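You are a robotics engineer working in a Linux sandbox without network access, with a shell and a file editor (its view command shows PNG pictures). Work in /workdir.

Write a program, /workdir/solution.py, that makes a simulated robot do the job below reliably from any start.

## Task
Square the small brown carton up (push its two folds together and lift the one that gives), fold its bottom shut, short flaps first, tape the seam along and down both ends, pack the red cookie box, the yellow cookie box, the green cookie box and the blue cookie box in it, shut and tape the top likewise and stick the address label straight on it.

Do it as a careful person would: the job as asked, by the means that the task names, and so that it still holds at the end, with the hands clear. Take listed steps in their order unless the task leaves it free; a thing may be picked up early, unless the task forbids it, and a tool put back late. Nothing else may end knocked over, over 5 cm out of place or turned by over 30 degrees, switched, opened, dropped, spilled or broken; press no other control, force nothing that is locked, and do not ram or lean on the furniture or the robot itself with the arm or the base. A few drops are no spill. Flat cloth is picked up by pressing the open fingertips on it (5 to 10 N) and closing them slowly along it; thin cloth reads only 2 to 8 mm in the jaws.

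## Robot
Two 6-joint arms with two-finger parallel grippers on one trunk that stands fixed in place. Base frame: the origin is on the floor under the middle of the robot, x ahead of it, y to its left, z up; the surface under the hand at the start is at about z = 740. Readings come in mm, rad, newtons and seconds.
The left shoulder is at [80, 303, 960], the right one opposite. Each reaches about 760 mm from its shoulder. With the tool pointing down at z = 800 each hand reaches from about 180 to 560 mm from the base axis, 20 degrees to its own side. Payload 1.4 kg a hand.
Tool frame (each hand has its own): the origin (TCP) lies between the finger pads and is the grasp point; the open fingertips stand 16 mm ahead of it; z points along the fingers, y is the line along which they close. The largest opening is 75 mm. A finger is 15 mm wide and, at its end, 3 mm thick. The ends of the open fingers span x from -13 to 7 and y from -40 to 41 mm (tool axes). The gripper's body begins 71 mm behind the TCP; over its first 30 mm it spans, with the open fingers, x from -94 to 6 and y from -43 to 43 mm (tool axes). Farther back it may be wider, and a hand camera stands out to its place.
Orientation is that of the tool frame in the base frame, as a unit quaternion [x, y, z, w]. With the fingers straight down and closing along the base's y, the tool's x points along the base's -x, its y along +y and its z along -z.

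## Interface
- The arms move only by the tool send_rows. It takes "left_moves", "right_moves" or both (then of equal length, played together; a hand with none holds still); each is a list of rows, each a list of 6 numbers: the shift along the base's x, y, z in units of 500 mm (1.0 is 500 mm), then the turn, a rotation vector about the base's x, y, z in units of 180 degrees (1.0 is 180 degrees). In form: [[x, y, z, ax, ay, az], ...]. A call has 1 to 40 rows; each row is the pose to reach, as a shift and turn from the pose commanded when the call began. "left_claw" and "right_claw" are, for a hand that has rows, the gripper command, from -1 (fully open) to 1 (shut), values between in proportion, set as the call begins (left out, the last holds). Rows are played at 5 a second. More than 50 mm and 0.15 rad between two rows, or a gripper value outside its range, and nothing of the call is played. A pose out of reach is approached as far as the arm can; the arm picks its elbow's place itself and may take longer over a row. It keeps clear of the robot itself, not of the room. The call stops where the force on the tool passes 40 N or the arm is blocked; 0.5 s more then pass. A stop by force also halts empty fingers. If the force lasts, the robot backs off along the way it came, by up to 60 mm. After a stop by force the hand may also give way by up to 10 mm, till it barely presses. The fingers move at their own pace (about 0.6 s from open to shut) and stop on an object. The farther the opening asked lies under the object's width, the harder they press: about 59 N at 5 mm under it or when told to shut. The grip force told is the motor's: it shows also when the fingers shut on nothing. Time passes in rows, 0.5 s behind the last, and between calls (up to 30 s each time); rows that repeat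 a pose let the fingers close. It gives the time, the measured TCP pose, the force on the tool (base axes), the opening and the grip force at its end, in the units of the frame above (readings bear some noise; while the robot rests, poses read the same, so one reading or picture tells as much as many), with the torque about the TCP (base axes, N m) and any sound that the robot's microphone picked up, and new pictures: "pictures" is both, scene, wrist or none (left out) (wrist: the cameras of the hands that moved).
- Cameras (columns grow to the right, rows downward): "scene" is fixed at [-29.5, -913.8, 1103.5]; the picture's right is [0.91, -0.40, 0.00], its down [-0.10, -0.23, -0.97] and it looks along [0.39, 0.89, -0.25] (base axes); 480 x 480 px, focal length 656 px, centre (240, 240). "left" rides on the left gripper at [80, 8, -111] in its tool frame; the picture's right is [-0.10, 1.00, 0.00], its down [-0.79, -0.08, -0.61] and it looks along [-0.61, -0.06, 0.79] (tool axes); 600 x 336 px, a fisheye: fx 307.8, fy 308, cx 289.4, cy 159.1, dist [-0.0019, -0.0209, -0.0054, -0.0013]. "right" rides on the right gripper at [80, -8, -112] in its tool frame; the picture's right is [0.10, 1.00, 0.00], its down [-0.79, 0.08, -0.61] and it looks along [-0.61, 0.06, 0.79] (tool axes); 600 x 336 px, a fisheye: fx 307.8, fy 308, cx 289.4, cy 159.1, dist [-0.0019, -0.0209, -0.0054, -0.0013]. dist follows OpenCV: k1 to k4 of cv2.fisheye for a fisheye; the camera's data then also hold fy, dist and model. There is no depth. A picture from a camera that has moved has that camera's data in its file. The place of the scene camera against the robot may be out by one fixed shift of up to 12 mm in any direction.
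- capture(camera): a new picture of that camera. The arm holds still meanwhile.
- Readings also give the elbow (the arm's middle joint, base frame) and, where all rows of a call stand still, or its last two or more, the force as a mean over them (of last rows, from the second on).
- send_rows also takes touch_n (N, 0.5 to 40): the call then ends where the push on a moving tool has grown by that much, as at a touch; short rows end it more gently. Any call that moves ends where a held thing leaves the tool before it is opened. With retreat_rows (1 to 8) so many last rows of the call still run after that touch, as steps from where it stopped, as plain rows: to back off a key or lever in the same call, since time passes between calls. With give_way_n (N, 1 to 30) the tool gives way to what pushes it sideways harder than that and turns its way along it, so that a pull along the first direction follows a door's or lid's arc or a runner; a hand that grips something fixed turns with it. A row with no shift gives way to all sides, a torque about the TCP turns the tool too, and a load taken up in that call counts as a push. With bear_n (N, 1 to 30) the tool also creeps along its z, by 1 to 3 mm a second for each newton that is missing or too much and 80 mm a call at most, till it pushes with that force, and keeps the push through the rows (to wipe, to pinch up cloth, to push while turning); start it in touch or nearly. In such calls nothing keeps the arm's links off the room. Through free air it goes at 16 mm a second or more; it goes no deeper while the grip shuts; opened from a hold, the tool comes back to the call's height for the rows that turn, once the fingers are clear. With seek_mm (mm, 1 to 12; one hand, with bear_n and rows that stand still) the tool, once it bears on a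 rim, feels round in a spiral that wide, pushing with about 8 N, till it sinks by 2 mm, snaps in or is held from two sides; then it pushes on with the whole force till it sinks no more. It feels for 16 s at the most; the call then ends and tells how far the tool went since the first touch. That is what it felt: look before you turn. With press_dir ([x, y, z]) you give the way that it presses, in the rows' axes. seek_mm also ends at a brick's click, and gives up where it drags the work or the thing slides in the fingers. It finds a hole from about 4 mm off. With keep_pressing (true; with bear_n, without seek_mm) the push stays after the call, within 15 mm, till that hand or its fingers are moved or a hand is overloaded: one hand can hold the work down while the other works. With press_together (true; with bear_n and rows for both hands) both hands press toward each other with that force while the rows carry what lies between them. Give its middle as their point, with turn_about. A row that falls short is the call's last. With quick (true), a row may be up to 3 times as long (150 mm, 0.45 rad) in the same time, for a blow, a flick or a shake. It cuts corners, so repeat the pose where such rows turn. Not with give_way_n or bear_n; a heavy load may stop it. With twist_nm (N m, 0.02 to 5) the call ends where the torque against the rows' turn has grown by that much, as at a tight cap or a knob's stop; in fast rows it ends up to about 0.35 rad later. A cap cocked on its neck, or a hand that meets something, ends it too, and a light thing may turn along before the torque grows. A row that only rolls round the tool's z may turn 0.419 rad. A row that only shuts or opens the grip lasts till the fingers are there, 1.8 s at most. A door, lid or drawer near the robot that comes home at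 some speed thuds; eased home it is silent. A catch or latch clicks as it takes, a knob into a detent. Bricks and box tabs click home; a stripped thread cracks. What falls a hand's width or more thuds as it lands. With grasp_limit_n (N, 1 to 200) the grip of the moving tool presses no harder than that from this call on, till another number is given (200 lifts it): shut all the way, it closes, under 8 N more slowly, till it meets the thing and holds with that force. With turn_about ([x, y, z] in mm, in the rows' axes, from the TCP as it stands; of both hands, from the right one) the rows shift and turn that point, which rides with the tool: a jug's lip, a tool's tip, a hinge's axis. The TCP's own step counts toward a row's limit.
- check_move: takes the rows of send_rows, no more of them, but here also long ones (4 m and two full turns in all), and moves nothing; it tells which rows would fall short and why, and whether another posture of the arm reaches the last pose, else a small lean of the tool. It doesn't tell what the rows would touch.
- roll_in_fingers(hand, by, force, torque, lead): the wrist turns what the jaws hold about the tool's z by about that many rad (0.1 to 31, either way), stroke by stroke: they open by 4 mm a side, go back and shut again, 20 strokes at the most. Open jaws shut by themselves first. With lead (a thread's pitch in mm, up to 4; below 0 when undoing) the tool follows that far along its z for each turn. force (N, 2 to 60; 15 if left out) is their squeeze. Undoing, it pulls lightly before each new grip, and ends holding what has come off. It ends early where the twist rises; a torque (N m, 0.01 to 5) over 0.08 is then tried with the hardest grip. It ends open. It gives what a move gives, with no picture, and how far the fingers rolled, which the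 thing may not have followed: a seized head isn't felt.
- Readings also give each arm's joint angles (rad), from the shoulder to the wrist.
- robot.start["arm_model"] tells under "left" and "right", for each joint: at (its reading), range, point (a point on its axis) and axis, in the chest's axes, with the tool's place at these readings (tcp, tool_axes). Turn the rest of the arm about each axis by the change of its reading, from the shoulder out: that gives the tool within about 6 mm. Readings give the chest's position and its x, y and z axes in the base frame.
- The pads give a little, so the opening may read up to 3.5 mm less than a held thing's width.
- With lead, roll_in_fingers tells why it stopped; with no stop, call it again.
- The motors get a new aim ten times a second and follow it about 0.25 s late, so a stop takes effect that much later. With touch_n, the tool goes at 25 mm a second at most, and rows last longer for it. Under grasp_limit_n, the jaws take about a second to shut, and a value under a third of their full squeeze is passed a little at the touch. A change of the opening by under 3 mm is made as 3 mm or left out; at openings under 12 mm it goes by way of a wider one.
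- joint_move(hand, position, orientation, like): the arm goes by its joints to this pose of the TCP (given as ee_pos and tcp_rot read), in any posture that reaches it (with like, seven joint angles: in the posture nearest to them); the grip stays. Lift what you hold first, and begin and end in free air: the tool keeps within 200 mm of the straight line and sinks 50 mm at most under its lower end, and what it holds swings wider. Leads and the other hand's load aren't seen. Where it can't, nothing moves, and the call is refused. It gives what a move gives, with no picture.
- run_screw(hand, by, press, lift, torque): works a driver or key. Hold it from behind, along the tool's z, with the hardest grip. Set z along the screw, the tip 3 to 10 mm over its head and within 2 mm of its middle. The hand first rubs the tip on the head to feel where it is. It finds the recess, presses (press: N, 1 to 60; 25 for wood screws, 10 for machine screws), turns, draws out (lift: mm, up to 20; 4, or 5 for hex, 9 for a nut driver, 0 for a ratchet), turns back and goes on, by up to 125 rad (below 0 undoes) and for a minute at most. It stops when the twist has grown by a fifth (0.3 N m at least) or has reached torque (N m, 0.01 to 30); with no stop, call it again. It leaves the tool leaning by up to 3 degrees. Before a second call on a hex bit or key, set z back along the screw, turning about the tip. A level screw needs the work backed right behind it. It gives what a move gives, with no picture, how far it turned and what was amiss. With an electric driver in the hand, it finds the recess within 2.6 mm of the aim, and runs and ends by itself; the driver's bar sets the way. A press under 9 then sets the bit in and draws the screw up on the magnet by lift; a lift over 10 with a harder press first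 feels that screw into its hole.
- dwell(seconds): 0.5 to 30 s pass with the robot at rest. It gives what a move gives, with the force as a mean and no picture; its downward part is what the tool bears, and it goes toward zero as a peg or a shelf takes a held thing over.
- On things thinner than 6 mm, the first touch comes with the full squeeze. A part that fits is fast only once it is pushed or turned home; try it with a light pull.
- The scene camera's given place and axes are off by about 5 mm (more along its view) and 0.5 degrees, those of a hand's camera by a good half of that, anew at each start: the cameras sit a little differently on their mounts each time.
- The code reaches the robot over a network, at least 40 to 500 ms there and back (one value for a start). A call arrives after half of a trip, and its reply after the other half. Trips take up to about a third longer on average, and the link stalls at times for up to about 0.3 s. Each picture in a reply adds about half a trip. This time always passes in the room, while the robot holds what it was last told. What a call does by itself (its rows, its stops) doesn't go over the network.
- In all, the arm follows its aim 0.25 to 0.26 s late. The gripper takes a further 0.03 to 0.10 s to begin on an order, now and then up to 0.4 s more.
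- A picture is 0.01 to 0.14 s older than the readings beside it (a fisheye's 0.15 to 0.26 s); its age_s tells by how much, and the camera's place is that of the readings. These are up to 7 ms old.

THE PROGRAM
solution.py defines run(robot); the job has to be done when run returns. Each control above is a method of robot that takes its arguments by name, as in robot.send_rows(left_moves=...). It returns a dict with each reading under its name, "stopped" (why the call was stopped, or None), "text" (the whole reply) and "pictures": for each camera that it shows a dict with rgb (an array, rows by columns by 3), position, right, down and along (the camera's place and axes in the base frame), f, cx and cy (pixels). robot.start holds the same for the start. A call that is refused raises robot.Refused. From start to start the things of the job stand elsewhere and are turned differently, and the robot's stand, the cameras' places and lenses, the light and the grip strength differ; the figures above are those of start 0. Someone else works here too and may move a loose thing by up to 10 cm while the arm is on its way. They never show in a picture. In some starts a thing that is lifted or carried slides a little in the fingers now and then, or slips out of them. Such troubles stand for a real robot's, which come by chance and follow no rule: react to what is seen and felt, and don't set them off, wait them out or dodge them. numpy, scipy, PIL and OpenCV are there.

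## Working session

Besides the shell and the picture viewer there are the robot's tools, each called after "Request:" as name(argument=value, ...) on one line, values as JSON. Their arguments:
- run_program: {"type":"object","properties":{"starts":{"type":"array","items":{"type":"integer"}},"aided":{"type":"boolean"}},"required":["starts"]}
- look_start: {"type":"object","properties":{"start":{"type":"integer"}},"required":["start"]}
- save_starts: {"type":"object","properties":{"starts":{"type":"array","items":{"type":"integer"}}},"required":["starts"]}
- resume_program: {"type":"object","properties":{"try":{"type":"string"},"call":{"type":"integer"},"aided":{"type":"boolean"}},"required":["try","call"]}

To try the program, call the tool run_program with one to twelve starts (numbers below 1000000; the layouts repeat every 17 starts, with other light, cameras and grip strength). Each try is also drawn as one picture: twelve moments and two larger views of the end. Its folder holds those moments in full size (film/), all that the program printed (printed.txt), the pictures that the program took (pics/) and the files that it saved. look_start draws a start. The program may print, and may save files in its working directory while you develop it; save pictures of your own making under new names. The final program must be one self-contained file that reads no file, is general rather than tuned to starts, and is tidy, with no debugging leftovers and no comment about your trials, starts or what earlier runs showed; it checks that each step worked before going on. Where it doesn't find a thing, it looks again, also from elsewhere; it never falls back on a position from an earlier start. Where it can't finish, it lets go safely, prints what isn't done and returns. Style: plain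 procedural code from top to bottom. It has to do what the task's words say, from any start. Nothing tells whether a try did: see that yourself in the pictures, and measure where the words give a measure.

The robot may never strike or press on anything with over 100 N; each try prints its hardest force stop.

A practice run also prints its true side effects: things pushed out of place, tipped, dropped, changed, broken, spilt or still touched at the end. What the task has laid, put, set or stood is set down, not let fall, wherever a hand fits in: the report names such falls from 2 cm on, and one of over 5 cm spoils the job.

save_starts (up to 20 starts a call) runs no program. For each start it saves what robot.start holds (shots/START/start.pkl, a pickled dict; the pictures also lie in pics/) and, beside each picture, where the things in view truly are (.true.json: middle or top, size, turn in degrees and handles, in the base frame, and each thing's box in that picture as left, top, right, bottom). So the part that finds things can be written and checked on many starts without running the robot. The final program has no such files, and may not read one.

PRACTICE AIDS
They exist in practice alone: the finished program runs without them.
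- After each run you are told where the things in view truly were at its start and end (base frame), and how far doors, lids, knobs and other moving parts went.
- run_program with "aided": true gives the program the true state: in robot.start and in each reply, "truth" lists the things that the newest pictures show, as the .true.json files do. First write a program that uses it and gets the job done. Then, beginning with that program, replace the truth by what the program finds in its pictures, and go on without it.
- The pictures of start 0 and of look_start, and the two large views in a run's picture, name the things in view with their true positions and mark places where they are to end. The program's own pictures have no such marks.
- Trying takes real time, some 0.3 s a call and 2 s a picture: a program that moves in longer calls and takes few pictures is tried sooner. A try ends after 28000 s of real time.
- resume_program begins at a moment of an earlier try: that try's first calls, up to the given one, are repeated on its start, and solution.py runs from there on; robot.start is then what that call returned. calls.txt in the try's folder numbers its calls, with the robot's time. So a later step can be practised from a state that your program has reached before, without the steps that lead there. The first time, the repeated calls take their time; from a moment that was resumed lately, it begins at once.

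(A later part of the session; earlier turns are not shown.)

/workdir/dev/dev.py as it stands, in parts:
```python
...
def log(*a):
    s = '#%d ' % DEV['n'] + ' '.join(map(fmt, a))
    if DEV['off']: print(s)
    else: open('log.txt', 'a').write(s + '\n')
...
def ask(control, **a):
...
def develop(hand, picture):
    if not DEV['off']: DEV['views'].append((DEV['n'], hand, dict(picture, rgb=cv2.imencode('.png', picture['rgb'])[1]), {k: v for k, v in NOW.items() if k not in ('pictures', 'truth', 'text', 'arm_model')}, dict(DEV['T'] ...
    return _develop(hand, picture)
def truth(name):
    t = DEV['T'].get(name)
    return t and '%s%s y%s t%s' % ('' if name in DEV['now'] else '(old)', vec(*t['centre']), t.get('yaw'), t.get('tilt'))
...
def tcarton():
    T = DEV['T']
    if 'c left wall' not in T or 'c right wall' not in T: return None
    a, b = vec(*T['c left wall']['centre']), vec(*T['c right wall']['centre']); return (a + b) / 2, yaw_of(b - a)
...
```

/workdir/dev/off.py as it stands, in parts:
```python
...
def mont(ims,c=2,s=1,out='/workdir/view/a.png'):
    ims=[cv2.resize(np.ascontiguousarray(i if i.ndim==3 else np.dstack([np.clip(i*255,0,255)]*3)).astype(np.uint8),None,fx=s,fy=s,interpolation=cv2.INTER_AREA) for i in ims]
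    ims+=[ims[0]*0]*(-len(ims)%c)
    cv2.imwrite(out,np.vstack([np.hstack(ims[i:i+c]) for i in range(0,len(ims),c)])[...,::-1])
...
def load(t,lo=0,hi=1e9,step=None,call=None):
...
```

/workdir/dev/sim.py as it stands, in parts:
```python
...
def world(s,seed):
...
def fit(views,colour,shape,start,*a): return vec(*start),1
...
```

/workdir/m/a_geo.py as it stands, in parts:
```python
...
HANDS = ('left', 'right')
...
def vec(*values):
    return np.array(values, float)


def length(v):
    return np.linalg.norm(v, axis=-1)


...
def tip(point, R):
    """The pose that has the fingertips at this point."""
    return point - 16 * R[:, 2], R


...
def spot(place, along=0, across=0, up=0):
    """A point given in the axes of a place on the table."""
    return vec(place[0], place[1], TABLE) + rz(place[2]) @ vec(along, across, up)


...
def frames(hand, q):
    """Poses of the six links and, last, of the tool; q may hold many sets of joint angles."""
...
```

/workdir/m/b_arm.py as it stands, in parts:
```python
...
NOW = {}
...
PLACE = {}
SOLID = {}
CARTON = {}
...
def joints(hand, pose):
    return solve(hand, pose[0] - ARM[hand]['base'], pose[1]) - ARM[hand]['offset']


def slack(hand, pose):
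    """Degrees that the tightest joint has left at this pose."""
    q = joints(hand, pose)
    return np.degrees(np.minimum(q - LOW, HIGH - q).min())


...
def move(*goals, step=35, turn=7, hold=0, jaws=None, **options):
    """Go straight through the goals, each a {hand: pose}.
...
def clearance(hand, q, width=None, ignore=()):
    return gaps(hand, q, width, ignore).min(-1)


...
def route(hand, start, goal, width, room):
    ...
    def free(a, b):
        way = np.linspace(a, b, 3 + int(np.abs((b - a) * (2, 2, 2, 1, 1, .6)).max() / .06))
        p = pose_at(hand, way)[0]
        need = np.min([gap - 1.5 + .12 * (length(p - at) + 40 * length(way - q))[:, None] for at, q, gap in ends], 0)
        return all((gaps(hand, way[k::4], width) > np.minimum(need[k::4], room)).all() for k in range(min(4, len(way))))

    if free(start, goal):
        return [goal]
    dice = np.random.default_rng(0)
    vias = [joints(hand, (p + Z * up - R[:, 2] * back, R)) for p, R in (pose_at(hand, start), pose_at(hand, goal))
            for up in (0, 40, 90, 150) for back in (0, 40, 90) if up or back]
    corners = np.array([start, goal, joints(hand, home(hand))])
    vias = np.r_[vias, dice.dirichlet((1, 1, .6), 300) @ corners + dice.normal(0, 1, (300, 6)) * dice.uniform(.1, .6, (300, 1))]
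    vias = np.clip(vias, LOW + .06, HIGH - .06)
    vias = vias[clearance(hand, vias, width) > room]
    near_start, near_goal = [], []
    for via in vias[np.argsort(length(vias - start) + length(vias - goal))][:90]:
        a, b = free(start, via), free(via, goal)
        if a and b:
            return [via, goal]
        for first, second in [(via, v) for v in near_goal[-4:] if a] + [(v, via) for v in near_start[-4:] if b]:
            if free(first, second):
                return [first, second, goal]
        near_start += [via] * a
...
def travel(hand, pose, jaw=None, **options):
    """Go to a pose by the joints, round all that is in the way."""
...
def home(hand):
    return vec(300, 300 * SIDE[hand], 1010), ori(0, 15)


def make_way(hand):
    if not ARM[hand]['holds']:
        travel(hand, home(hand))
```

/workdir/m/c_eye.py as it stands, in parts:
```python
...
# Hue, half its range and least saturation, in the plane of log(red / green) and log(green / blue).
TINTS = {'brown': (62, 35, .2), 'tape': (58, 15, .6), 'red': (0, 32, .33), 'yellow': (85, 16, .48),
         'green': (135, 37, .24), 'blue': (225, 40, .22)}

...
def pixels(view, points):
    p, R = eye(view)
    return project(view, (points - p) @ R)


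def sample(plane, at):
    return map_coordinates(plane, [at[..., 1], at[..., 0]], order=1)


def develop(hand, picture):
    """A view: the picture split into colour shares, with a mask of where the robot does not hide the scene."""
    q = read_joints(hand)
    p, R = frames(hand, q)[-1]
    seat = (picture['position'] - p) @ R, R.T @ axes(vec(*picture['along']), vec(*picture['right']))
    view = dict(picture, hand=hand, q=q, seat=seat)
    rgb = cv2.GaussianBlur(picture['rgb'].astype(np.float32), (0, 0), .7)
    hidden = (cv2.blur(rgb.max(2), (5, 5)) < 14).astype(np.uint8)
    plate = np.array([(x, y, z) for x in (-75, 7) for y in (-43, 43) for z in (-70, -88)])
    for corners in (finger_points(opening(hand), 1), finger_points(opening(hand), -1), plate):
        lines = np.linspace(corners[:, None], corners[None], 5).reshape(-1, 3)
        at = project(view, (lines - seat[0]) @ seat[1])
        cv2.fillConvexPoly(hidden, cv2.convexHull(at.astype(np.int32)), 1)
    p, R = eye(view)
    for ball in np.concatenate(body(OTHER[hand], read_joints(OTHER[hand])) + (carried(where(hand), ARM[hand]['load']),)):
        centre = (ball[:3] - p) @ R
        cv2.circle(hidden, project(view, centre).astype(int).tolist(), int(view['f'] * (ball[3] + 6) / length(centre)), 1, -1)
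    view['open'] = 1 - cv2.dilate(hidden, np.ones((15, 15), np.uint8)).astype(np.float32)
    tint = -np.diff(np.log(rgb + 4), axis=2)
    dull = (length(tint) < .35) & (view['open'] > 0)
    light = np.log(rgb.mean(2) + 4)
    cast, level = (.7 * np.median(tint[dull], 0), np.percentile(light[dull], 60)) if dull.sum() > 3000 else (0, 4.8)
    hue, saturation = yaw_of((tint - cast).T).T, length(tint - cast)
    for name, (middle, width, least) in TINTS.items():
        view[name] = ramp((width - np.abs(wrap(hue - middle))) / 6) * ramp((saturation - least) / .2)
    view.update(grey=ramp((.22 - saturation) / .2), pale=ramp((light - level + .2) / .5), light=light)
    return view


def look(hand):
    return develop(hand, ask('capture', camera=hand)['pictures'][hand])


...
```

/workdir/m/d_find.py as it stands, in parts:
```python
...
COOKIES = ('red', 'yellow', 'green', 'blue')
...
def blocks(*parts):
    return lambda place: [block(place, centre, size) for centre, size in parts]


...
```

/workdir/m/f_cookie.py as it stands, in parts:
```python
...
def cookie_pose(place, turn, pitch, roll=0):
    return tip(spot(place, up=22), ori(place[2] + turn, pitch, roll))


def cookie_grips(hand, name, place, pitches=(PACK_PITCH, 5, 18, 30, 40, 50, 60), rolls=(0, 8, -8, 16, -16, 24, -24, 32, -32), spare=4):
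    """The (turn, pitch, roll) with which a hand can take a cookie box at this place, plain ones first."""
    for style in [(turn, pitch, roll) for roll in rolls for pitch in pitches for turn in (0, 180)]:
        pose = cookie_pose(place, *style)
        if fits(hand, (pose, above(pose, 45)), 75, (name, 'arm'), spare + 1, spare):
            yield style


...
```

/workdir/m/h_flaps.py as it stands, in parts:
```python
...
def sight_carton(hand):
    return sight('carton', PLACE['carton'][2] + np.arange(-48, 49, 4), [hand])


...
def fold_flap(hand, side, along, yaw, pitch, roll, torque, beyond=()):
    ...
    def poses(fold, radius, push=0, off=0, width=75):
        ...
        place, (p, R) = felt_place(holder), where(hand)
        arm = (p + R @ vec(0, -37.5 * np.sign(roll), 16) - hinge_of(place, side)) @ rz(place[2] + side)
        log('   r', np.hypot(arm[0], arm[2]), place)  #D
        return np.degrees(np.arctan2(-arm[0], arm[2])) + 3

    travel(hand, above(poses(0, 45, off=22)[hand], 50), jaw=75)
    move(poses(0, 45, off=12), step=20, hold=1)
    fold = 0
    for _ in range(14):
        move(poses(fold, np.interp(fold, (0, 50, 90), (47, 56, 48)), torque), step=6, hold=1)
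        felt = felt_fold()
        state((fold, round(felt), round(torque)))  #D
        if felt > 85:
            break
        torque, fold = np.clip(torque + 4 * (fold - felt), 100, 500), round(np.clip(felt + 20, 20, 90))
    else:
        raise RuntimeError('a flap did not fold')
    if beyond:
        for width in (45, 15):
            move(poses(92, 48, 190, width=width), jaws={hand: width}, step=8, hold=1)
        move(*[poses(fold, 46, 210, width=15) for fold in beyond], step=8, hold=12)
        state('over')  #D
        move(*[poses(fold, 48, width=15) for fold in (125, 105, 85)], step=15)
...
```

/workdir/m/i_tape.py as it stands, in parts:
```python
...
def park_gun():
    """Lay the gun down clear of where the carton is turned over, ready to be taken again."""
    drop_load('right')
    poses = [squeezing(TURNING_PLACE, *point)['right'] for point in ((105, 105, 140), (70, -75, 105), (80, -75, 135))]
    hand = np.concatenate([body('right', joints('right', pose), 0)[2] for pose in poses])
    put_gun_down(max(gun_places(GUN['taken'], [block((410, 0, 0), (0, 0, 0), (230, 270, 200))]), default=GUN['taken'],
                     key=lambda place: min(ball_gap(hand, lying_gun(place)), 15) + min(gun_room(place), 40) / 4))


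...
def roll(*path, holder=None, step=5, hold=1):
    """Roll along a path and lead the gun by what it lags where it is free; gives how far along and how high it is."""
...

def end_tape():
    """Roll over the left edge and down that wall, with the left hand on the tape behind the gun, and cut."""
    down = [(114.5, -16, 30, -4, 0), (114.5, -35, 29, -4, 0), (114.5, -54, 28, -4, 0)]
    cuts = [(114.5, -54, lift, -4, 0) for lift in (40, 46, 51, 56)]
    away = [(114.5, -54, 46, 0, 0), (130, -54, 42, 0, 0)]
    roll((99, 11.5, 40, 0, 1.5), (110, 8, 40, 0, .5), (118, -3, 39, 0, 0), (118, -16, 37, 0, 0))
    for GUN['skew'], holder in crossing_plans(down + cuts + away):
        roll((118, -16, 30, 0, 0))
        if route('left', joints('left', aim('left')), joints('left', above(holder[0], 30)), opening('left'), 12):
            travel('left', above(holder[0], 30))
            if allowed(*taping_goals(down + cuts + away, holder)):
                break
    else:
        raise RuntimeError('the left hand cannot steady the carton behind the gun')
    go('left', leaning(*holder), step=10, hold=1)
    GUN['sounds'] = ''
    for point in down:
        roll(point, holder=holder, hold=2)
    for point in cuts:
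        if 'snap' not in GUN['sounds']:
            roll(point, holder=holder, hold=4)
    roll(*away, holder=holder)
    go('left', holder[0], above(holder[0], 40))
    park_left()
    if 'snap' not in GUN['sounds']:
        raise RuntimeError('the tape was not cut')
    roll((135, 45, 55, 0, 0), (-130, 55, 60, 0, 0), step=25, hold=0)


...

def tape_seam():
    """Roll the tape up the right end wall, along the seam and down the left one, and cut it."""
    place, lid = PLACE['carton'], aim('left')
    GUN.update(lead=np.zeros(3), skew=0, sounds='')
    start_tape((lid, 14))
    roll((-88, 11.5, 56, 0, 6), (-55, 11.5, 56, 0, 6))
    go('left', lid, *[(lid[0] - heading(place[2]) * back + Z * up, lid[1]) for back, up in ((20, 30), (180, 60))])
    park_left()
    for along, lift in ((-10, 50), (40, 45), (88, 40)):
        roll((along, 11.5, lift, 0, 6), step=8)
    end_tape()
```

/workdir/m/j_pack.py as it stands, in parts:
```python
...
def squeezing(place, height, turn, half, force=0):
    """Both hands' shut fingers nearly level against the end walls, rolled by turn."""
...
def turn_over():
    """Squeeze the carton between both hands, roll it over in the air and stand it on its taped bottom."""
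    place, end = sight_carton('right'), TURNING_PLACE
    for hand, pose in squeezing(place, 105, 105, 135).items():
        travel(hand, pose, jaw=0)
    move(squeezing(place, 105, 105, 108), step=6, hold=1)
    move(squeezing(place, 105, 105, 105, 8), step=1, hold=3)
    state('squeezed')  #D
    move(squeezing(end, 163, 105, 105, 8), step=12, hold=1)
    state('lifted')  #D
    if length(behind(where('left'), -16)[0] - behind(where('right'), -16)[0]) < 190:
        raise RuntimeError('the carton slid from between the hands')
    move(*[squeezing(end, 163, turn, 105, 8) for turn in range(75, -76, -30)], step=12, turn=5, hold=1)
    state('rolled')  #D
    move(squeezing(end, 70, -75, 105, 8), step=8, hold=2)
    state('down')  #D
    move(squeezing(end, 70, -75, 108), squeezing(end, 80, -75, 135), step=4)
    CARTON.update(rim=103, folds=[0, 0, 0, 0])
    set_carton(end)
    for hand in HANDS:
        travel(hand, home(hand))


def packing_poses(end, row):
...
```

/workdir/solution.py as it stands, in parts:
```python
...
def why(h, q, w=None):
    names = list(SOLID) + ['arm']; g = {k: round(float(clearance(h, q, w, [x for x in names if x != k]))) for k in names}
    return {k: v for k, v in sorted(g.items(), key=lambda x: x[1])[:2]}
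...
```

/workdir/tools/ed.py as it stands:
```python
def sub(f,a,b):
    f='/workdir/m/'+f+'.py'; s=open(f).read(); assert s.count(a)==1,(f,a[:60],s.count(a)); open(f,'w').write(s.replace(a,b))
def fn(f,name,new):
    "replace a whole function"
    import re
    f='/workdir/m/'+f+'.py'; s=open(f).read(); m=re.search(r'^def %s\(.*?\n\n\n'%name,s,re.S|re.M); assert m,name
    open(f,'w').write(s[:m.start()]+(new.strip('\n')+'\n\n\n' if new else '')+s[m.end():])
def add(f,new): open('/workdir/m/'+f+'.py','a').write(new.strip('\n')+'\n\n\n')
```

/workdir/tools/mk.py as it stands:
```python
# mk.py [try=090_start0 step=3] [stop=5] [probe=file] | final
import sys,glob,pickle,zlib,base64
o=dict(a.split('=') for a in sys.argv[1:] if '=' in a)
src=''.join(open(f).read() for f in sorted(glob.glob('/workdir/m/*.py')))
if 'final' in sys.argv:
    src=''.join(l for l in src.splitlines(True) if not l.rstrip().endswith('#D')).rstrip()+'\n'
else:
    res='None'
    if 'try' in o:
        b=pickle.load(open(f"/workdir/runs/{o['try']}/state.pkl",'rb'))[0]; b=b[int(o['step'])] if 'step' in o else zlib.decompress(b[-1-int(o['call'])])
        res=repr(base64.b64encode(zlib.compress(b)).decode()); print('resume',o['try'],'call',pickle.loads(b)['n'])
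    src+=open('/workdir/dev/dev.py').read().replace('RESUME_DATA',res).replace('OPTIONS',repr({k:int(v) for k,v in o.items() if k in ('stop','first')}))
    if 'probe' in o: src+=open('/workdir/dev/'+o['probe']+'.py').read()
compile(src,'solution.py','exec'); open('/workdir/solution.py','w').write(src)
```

```bash
cd /workdir && cat > /tmp/a.py <<'E'
__name__='x'; exec(open('/workdir/dev/sim.py').read())
world(16,0); P=PLACE['blue']
for h in HANDS:
    print(h,list(cookie_grips(h,'blue',P)))
    L=sorted([(round(slack(h,cookie_pose(P,t,p,r))),t,p,r) for t in (0,180) for p in (30,40,50,60) for r in (-32,-24,-16,0,16,24,32)])[::-1][:5]
    for l in L: print('  ',l,why(h,joints(h,cookie_pose(P,*l[1:])),75))
E
tools/o; python3 dev/sim.py "[0,1,3,4,5,6,7,8,9,10,11,12,13,14,15]" "[0]"
```

```text
left []
   (34, 180, 60, 32) {'flat': -25, 'table': -20}
   (26, 180, 50, 32) {'flat': -6, 'blue': -2}
   (24, 180, 60, 24) {'table': -15, 'flat': -10}
   (12, 180, 50, 24) {'blue': 2, 'flat': 4}
   (12, 180, 40, 32) {'table': 1, 'blue': 3}
right []
   (28, 0, 60, -32) {'table': -20, 'blue': -2}
   (23, 0, 50, -32) {'blue': -2, 'table': 3}
   (15, 0, 40, -32) {'table': 1, 'blue': 3}
   (7, 0, 60, -24) {'table': -15, 'blue': -3}
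   (2, 0, 30, -32) {'table': 0, 'blue': 5}
0.0 FAIL 6 a pose lies out of the left arm's reach ['end_tape', 'travel'] n128 8s | REACH left [193.9 391.1 1494.3] [-158.3 -22.6 72.4 -101.7 26.5 -131.5]
1.0 FAIL 6 a pose lies out of the left arm's reach ['end_tape', 'travel'] n137 9s | REACH left [201.9 386.4 1484.6] [-158.7 -22. 71. -106.8 27.1 -127.2]
3.0 ok n333 19s | grasp_gun r label=-5
4.0 ok n332 18s | turn_over r gun=-2; turn_over* r gun=-1
5.0 ok n332 17s | turn_over r gun=-2; turn_over* r gun=-1
6.0 FAIL 6 a pose lies out of the left arm's reach ['end_tape', 'travel'] n138 8s | REACH left [195.6 390.3 1493.2] [-158. -22.9 72.7 -101.8 26.3 -131.6]
7.0 ok n324 16s | turn_over r gun=-2
8.0 ok n332 17s | turn_over* r gun=0; turn_over r gun=1
9.0 ok n324 17s | turn_over r gun=-2
10.0 ok n324 18s | turn_over r gun=-2
11.0 ok n334 18s | 
12.0 ok n325 18s | take_cookie l J3=-1
13.0 ok n335 21s | 
14.0 FAIL 6 the left arm finds no free way ['end_tape', 'park_left'] n155 12s | NO WAY left [346.8 249.4 1198.9] {'arm': 6, 'carton': 36} {'arm': 44, 'table': 134}
15.0 ok n329 18s | turn_over r gun=-2; turn_over* r gun=0
```

```bash
cd /workdir && cat > /tmp/e.py <<'E'
exec(open('tools/ed.py').read())
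sub('f_cookie',"tip(spot(place, up=22),","tip(spot(place, up=22 + abs(roll) / 7),")
sub('f_cookie',"30, 40, 50, 60)","30, 40, 46, 51)")
sub('b_arm',"gap - 1.5 + .12 * (","gap - 1.5 + room / 240 * (")
sub('b_arm',"""    vias = vias[clearance(hand, vias, width) > room]
""","""    links = frames(hand, vias)
    wrist_ahead = ((links[4][0] - links[0][0]) * links[0][1][..., 0]).sum(1) > 90
    vias = vias[wrist_ahead & (clearance(hand, vias, width) > room)]
""")
sub('h_flaps',"""        if felt > 85:
            break
""","""        if felt > 85 - 2 * (tries - 5) * (fold == 90 and tries > 5):
            break
""")
sub('h_flaps',"    for _ in range(14):\n        move(poses(fold,","    for tries in range(12):\n        move(poses(fold,")
E
python3 /tmp/e.py; python3 dev/sim.py "[0,1,3,4,5,6,7,8,9,10,11,12,13,14,15,16]" "[0,1,2]" | sed -E 's/turn_over\*? r gun=-?[0-3];? ?//g' | grep -v 'ok n[0-9]* [0-9]*s | *$'
```

```text
0.2 ok n315 18s | peel_label r wall=-1
3.0 ok n333 19s | grasp_gun r label=-5
6.0 ok n333 17s | turn_over r label=0,gun=-2
6.1 ok n324 17s | turn_over r label=-8,gun=-2
6.2 ok n324 19s | crack_open r gun=0; turn_over r label=-2,gun=-2
9.1 FAIL 1 the green cookie box could not be moved to a good place ['make_room', 'rearrange'] n0 0s | 
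12.0 ok n325 17s | take_cookie l J3=-1
12.2 ok n323 17s | take_cookie l J3=0; roll r trunk=1
16.2 FAIL 1 the blue cookie box could not be moved to a good place ['make_room', 'rearrange'] n9 0s | 
```

```bash
cd /workdir && cat > /tmp/a.py <<'E'
__name__='x'; exec(open('/workdir/dev/sim.py').read())
for s,k,n in ((9,1,'green'),(16,2,'blue')):
  world(s,k); P=PLACE[n]; print({c:PLACE[c] for c in COOKIES})
  for h in HANDS:
    L=sorted([(round(min(slack(h,cookie_pose(P,t,p,r)),clearance(h,joints(h,cookie_pose(P,t,p,r)),75,(n,'arm')))),t,p,r) for t in (0,180) for p in (-8,5,18,30,40,50,60) for r in (-32,-24,-16,0,16,24,32)])[::-1][:2]
    for l in L: print('  ',h,l,round(slack(h,cookie_pose(P,*l[1:]))),why(h,joints(h,cookie_pose(P,*l[1:])),75))
world(6,1)
for y in (-19,0,20,35):
  for x in (425,410):
    print(x,y,[(round(slack('left',S['left'])),round(slack('right',S['right'])),round(clearance('right',joints('right',S['right']),0,[k for k in list(SOLID)+['arm'] if k!='label']))) for pt in ((105,105,135),(163,15,105),(70,-75,105),(80,-75,135)) for S in [squeezing(vec(x,y,-90),*pt)]])
E
tools/o
```

```text
{'red': array([ 480.2,   63.3, -117.5]), 'yellow': array([377.3, 460.1, 172.1]), 'green': array([190.8, 354.6,  91. ]), 'blue': array([ 473.6,  346.9, -126. ])}
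   left (-8, 180, 30, -32) -7 {'trunk': -8, 'table': 5}
   left (-8, 180, 18, -32) 6 {'trunk': -8, 'table': 4}
   right (-18, 0, 50, 32) -14 {'trunk': -18, 'arm': -15}
   right (-18, 0, 50, 24) -14 {'trunk': -18, 'arm': -14}
{'red': array([483.3, 407.2, -51.7]), 'yellow': array([633.5, 289.7, 174.5]), 'green': array([401.5, 303.9,  67.9]), 'blue': array([696.6,  -1.8, 178.4])}
   left (5, 180, 50, -16) 5 {'blue': 4, 'flat': 7}
   left (4, 180, 50, -24) 10 {'blue': 2, 'flat': 4}
   right (7, 180, 50, 16) 7 {'blue': 4, 'flat': 7}
   right (4, 180, 50, 24) 13 {'blue': 2, 'flat': 4}
425 -19 [(14, 10, 19), (20, 15, 73), (12, 8, 0), (11, -7, -15)]
410 -19 [(14, 10, 21), (21, 15, 83), (8, 9, 3), (12, -7, -15)]
425 0 [(12, 12, 23), (18, 18, 84), (15, 15, 19), (4, 4, -8)]
410 0 [(12, 12, 26), (18, 18, 96), (14, 14, 21), (4, 4, -6)]
425 20 [(10, 14, 26), (15, 20, 96), (8, 12, 39), (-7, 12, 10)]
410 20 [(10, 14, 31), (15, 21, 107), (8, 8, 41), (-8, 12, 12)]
425 35 [(9, 16, 32), (13, 23, 106), (1, 9, 54), (-19, 16, 25)]
410 35 [(9, 16, 36), (13, 23, 117), (1, 5, 56), (-20, 14, 27)]
```

```bash
cd /workdir && cat > /tmp/a.py <<'E'
exec(open('/workdir/dev/off.py').read())
import re
ims=[]
for t in ('119_start3','119_start4','119_start5','119_start7','117_start7','116_start0'):
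    for l in open(f'/workdir/runs/{t}/log.txt'):
        m=re.match(r'#(\d+) carton',l)
        if not m: continue
        n=int(m[1]); V=load(t,n,n,call=n)
        if min(CARTON['folds'])<90: continue
        v=V[0]; rgb=cv2.GaussianBlur(v['rgb'].astype(np.float32),(0,0),.7); sat=length(np.diff(np.log(rgb+4),axis=2))
        o=[]
        for ns in ((-14,14),(-50,50)):
            at=pixels(v,np.array([spot(PLACE['carton'],u,k,CARTON['rim']+3) for u in range(-85,86,10) for k in ns])); ok=sample(v['open'],at)>.99
            o+=[ok.mean(),sample(v['tape'],at)[ok].mean(),np.median(sample(sat,at)[ok])]
        print(t,n,' '.join('%.2f'%x for x in o))
        if o[1]>.3: ims.append(v['rgb'])
mont(ims[:6],3,.7)
E
tools/o
```

```text
119_start3 198 0.81 0.00 0.40 0.75 0.00 0.39
119_start3 247 0.97 1.00 0.81 0.72 0.00 0.40
119_start4 209 0.78 0.00 0.41 0.72 0.00 0.41
119_start4 259 0.97 0.84 0.75 1.00 0.00 0.41
119_start5 176 0.83 0.00 0.38 0.67 0.00 0.38
119_start5 225 0.69 0.66 0.67 0.75 0.00 0.38
119_start5 363 0.83 0.00 0.38 0.69 0.00 0.38
119_start7 187 0.86 0.00 0.41 0.78 0.00 0.40
119_start7 236 0.97 1.00 0.86 0.69 0.00 0.40
119_start7 366 0.81 0.00 0.41 0.75 0.00 0.40
119_start7 424 1.00 0.98 0.87 0.92 0.00 0.42
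117_start7 188 0.81 0.00 0.42 0.72 0.00 0.41
117_start7 248 0.44 0.00 0.42 0.08 0.00 0.41
116_start0 424 1.00 0.94 0.88 0.94 0.00 0.48
```

View /workdir/view/a.png

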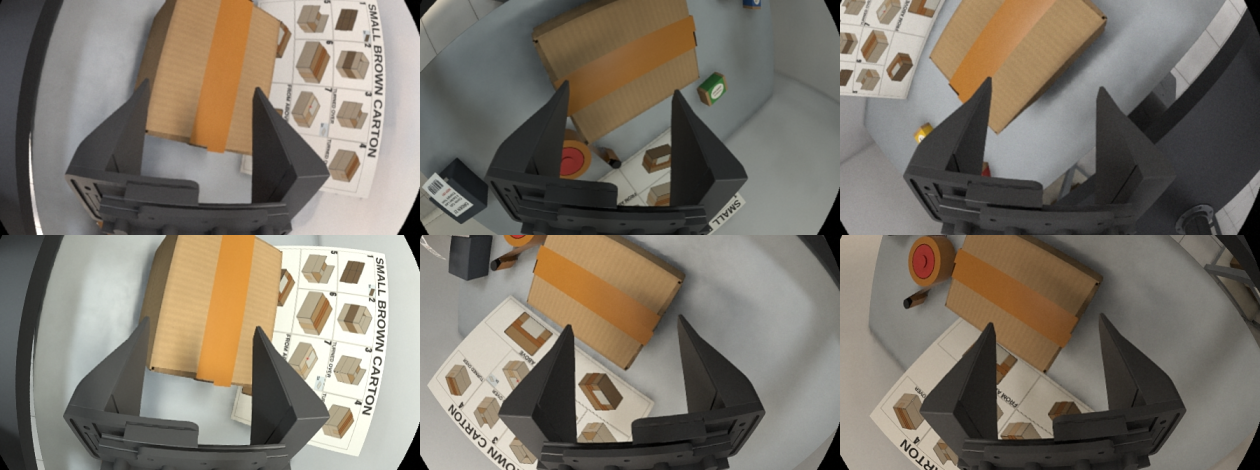

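```bash
cd /workdir && grep -n "'tape'" m/*.py; grep -E '^#[0-9]+ \(-(114.5, -52|90|88|55),' runs/119_start[357]/log.txt runs/117_start7/log.txt | cut -c10-140 | sed 's/.log.txt//' | head -32; cat > /tmp/e.py <<'E'
exec(open('tools/ed.py').read())
sub('c_eye',"""'tape': (58, 15, .6), 'red': (0, 32, .33), 'yellow': (85, 16, .48),
         'green': (135, 37, .24), 'blue'""","""'red': (0, 32, .33), 'yellow': (85, 16, .48), 'green': (135, 37, .24),
         'blue'""")
sub('c_eye',"/ .5), light=light)","/ .5), light=light, saturation=saturation)")
sub('c_eye',"""    return develop(hand, ask('capture', camera=hand)['pictures'][hand])""","""    NOW['view'] = develop(hand, ask('capture', camera=hand)['pictures'][hand])
    return NOW['view']""")
sub('i_tape',"""def tape_seam():""",'''def check_tape():
    """The tape is much more colourful than the card beside it."""
    place, view = sight_carton('left'), NOW['view']
    lines = [pixels(view, np.array([spot(place, u, s * n, CARTON['rim'] + 3) for u in range(-85, 86, 10) for s in (1, -1)]))
             for n in (10, 50)]
    seam, card = (np.average(sample(view['saturation'], at), weights=sample(view['open'], at) + 1e-9) for at in lines)
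    log('tape', seam, card)  #D
    make_way('left')
    if seam < 1.25 * card:
        raise RuntimeError('the tape does not lie on the seam')


def tape_seam():''')
sub('i_tape',"""step=8)
    end_tape()
""","""step=8)
    end_tape()
    check_tape()
""")
sub('j_pack',"squeezing(end, 80, -75, 135)","squeezing(end, 88, -75, 124)")
sub('i_tape',"(80, -75, 135))]","(88, -75, 124))]")
sub('k_label',"""    travel(hand, home(hand))
    log('pressed', truth('label'), tcarton())  #D
""","""    place = sight_carton(hand)
    label, share = fit([NOW['view']], 'grey', blocks(((0, -31, CARTON['rim'] + 3), (114, 76, .2))), place, vec(10, 10, 6), blocks())
    log('pressed', label - place, share, truth('label'), tcarton())  #D
    travel(hand, home(hand))
    if share < .25 or abs(label[2] - place[2]) > 10:
        raise RuntimeError('the label does not lie straight on the carton')
""")
E
python3 /tmp/e.py; sed -i "s/'text', 'arm_model')/'text', 'arm_model', 'view')/" dev/dev.py; cat > dev/stubs.py <<'E'
def check_tape(): sight_carton('left'); make_way('left')
def look(hand): NOW['view']={'hand':hand}; return NOW['view']
E
python3 dev/sim.py "[6,16]" "[1]"; python3 tools/mk.py
```

```text
m/c_eye.py:4:TINTS = {'brown': (62, 35, .2), 'tape': (58, 15, .6), 'red': (0, 32, .33), 'yellow': (85, 16, .48),
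start3:#218 (-114.5, -52, 78, 4.5, 0) rol [-114 -2 -53] e79 ln-0 y1 g [-1 2 3] F [-1 -8 -5] c [412 -20] -93
start3:#220 (-90, 11, 56, 0, 0) rol [-89 -2 13] e57 ln-0 y0 g [-3 0 4] F [0 -2 -4] c [412 -20] -93
start3:#221 (-55, 11.5, 56, 0, 6) rol [-61 2 5] e55 ln1 y-1 g [-3 2 4] F [0 -2 0] c [412 -20] -93
start5:#196 (-114.5, -52, 78, 4.5, 0) rol [-115 -2 -55] e78 ln-0 y1 g [-3 1 3] F [0 -6 -5] c [412 -20] -94
start5:#198 (-90, 11, 56, 0, 0) rol [-92 -3 11] e56 ln-0 y1 g [-4 0 3] F [-1 -2 -4] c [412 -19] -94
start5:#199 (-55, 11.5, 56, 0, 6) rol [-64 2 4] e54 ln1 y-0 g [-5 0 3] F [0 -3 0] c [412 -19] -94
start5:#374 (-114.5, -52, 78, 4.5, 0) rol [-112 0 -56] e79 ln0 y3 g [-3 1 0] F [0 -5 -4] c [418 -16] -91
start5:#376 (-90, 11, 56, 0, 0) rol [-91 -1 12] e57 ln-1 y2 g [-5 -1 1] F [0 -1 -4] c [418 -16] -91
start5:#377 (-55, 11.5, 56, 0, 6) rol [-63 5 2] e55 ln1 y1 g [-5 0 0] F [-1 -1 -2] c [418 -16] -91
start7:#207 (-114.5, -52, 78, 4.5, 0) rol [-115 -4 -52] e79 ln-1 y0 g [-5 3 1] F [-1 -6 -4] c [416 -22] -91
start7:#209 (-90, 11, 56, 0, 0) rol [-92 0 11] e57 ln-1 y0 g [-5 2 2] F [0 -2 -4] c [416 -22] -91
start7:#210 (-55, 11.5, 56, 0, 6) rol [-62 2 4] e56 ln1 y-1 g [-5 1 1] F [-1 -3 0] c [416 -22] -91
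start7:#377 (-114.5, -52, 78, 4.5, 0) rol [-111 -2 -49] e79 ln-1 y3 g [-4 2 1] F [0 -7 -4] c [416 -16] -89
start7:#379 (-90, 11, 56, 0, 0) rol [-92 2 11] e57 ln-1 y2 g [-4 1 1] F [-1 -2 -4] c [416 -16] -89
start7:#380 (-55, 11.5, 56, 0, 6) rol [-62 7 2] e56 ln1 y2 g [-4 2 1] F [0 -1 -1] c [416 -16] -89
start7:#209 (-114.5, -52, 78, 4.5, 0) rol [-114 10 -47] e80 ln-2 y-2 g [-5 2 -1] F [-1 -4 -4] c [425 -6] -86
start7:#210 (-114.5, -52, 78, 5.5, 0) rol [-114 11 -45] e82 ln-2 y-2 g [-4 1 -1] F [-1 -5 -4] c [426 2] -85
start7:#212 (-90, 11, 56, 0, 0) rol [-114 19 5] e56 ln-0 y-5 g [-4 2 -1] F [0 -1 -4] c [426 2] -85
start7:#213 (-55, 11.5, 56, 0, 6) rol [-116 34 -16] e50 ln4 y-10 g [-3 2 -2] F [0 -6 -5] c [426 2] -85
6.1 ok n329 16s | 
16.1 ok n338 19s | turn_over r gun=-1; turn_over r gun=-3
```

```bash
cd /workdir && cat > /tmp/e.py <<'E'
exec(open('tools/ed.py').read())
sub('i_tape',"""    roll((-88, 11.5, 56, 0, 6), (-55, 11.5, 56, 0, 6))
""","""    if roll((-88, 11.5, 56, 0, 6), (-55, 11.5, 56, 0, 6))[1] < -9:
        raise RuntimeError('the roller does not rest on the seam')
""")
E
python3 /tmp/e.py; python3 tools/mk.py
```

```text
(no output)
```

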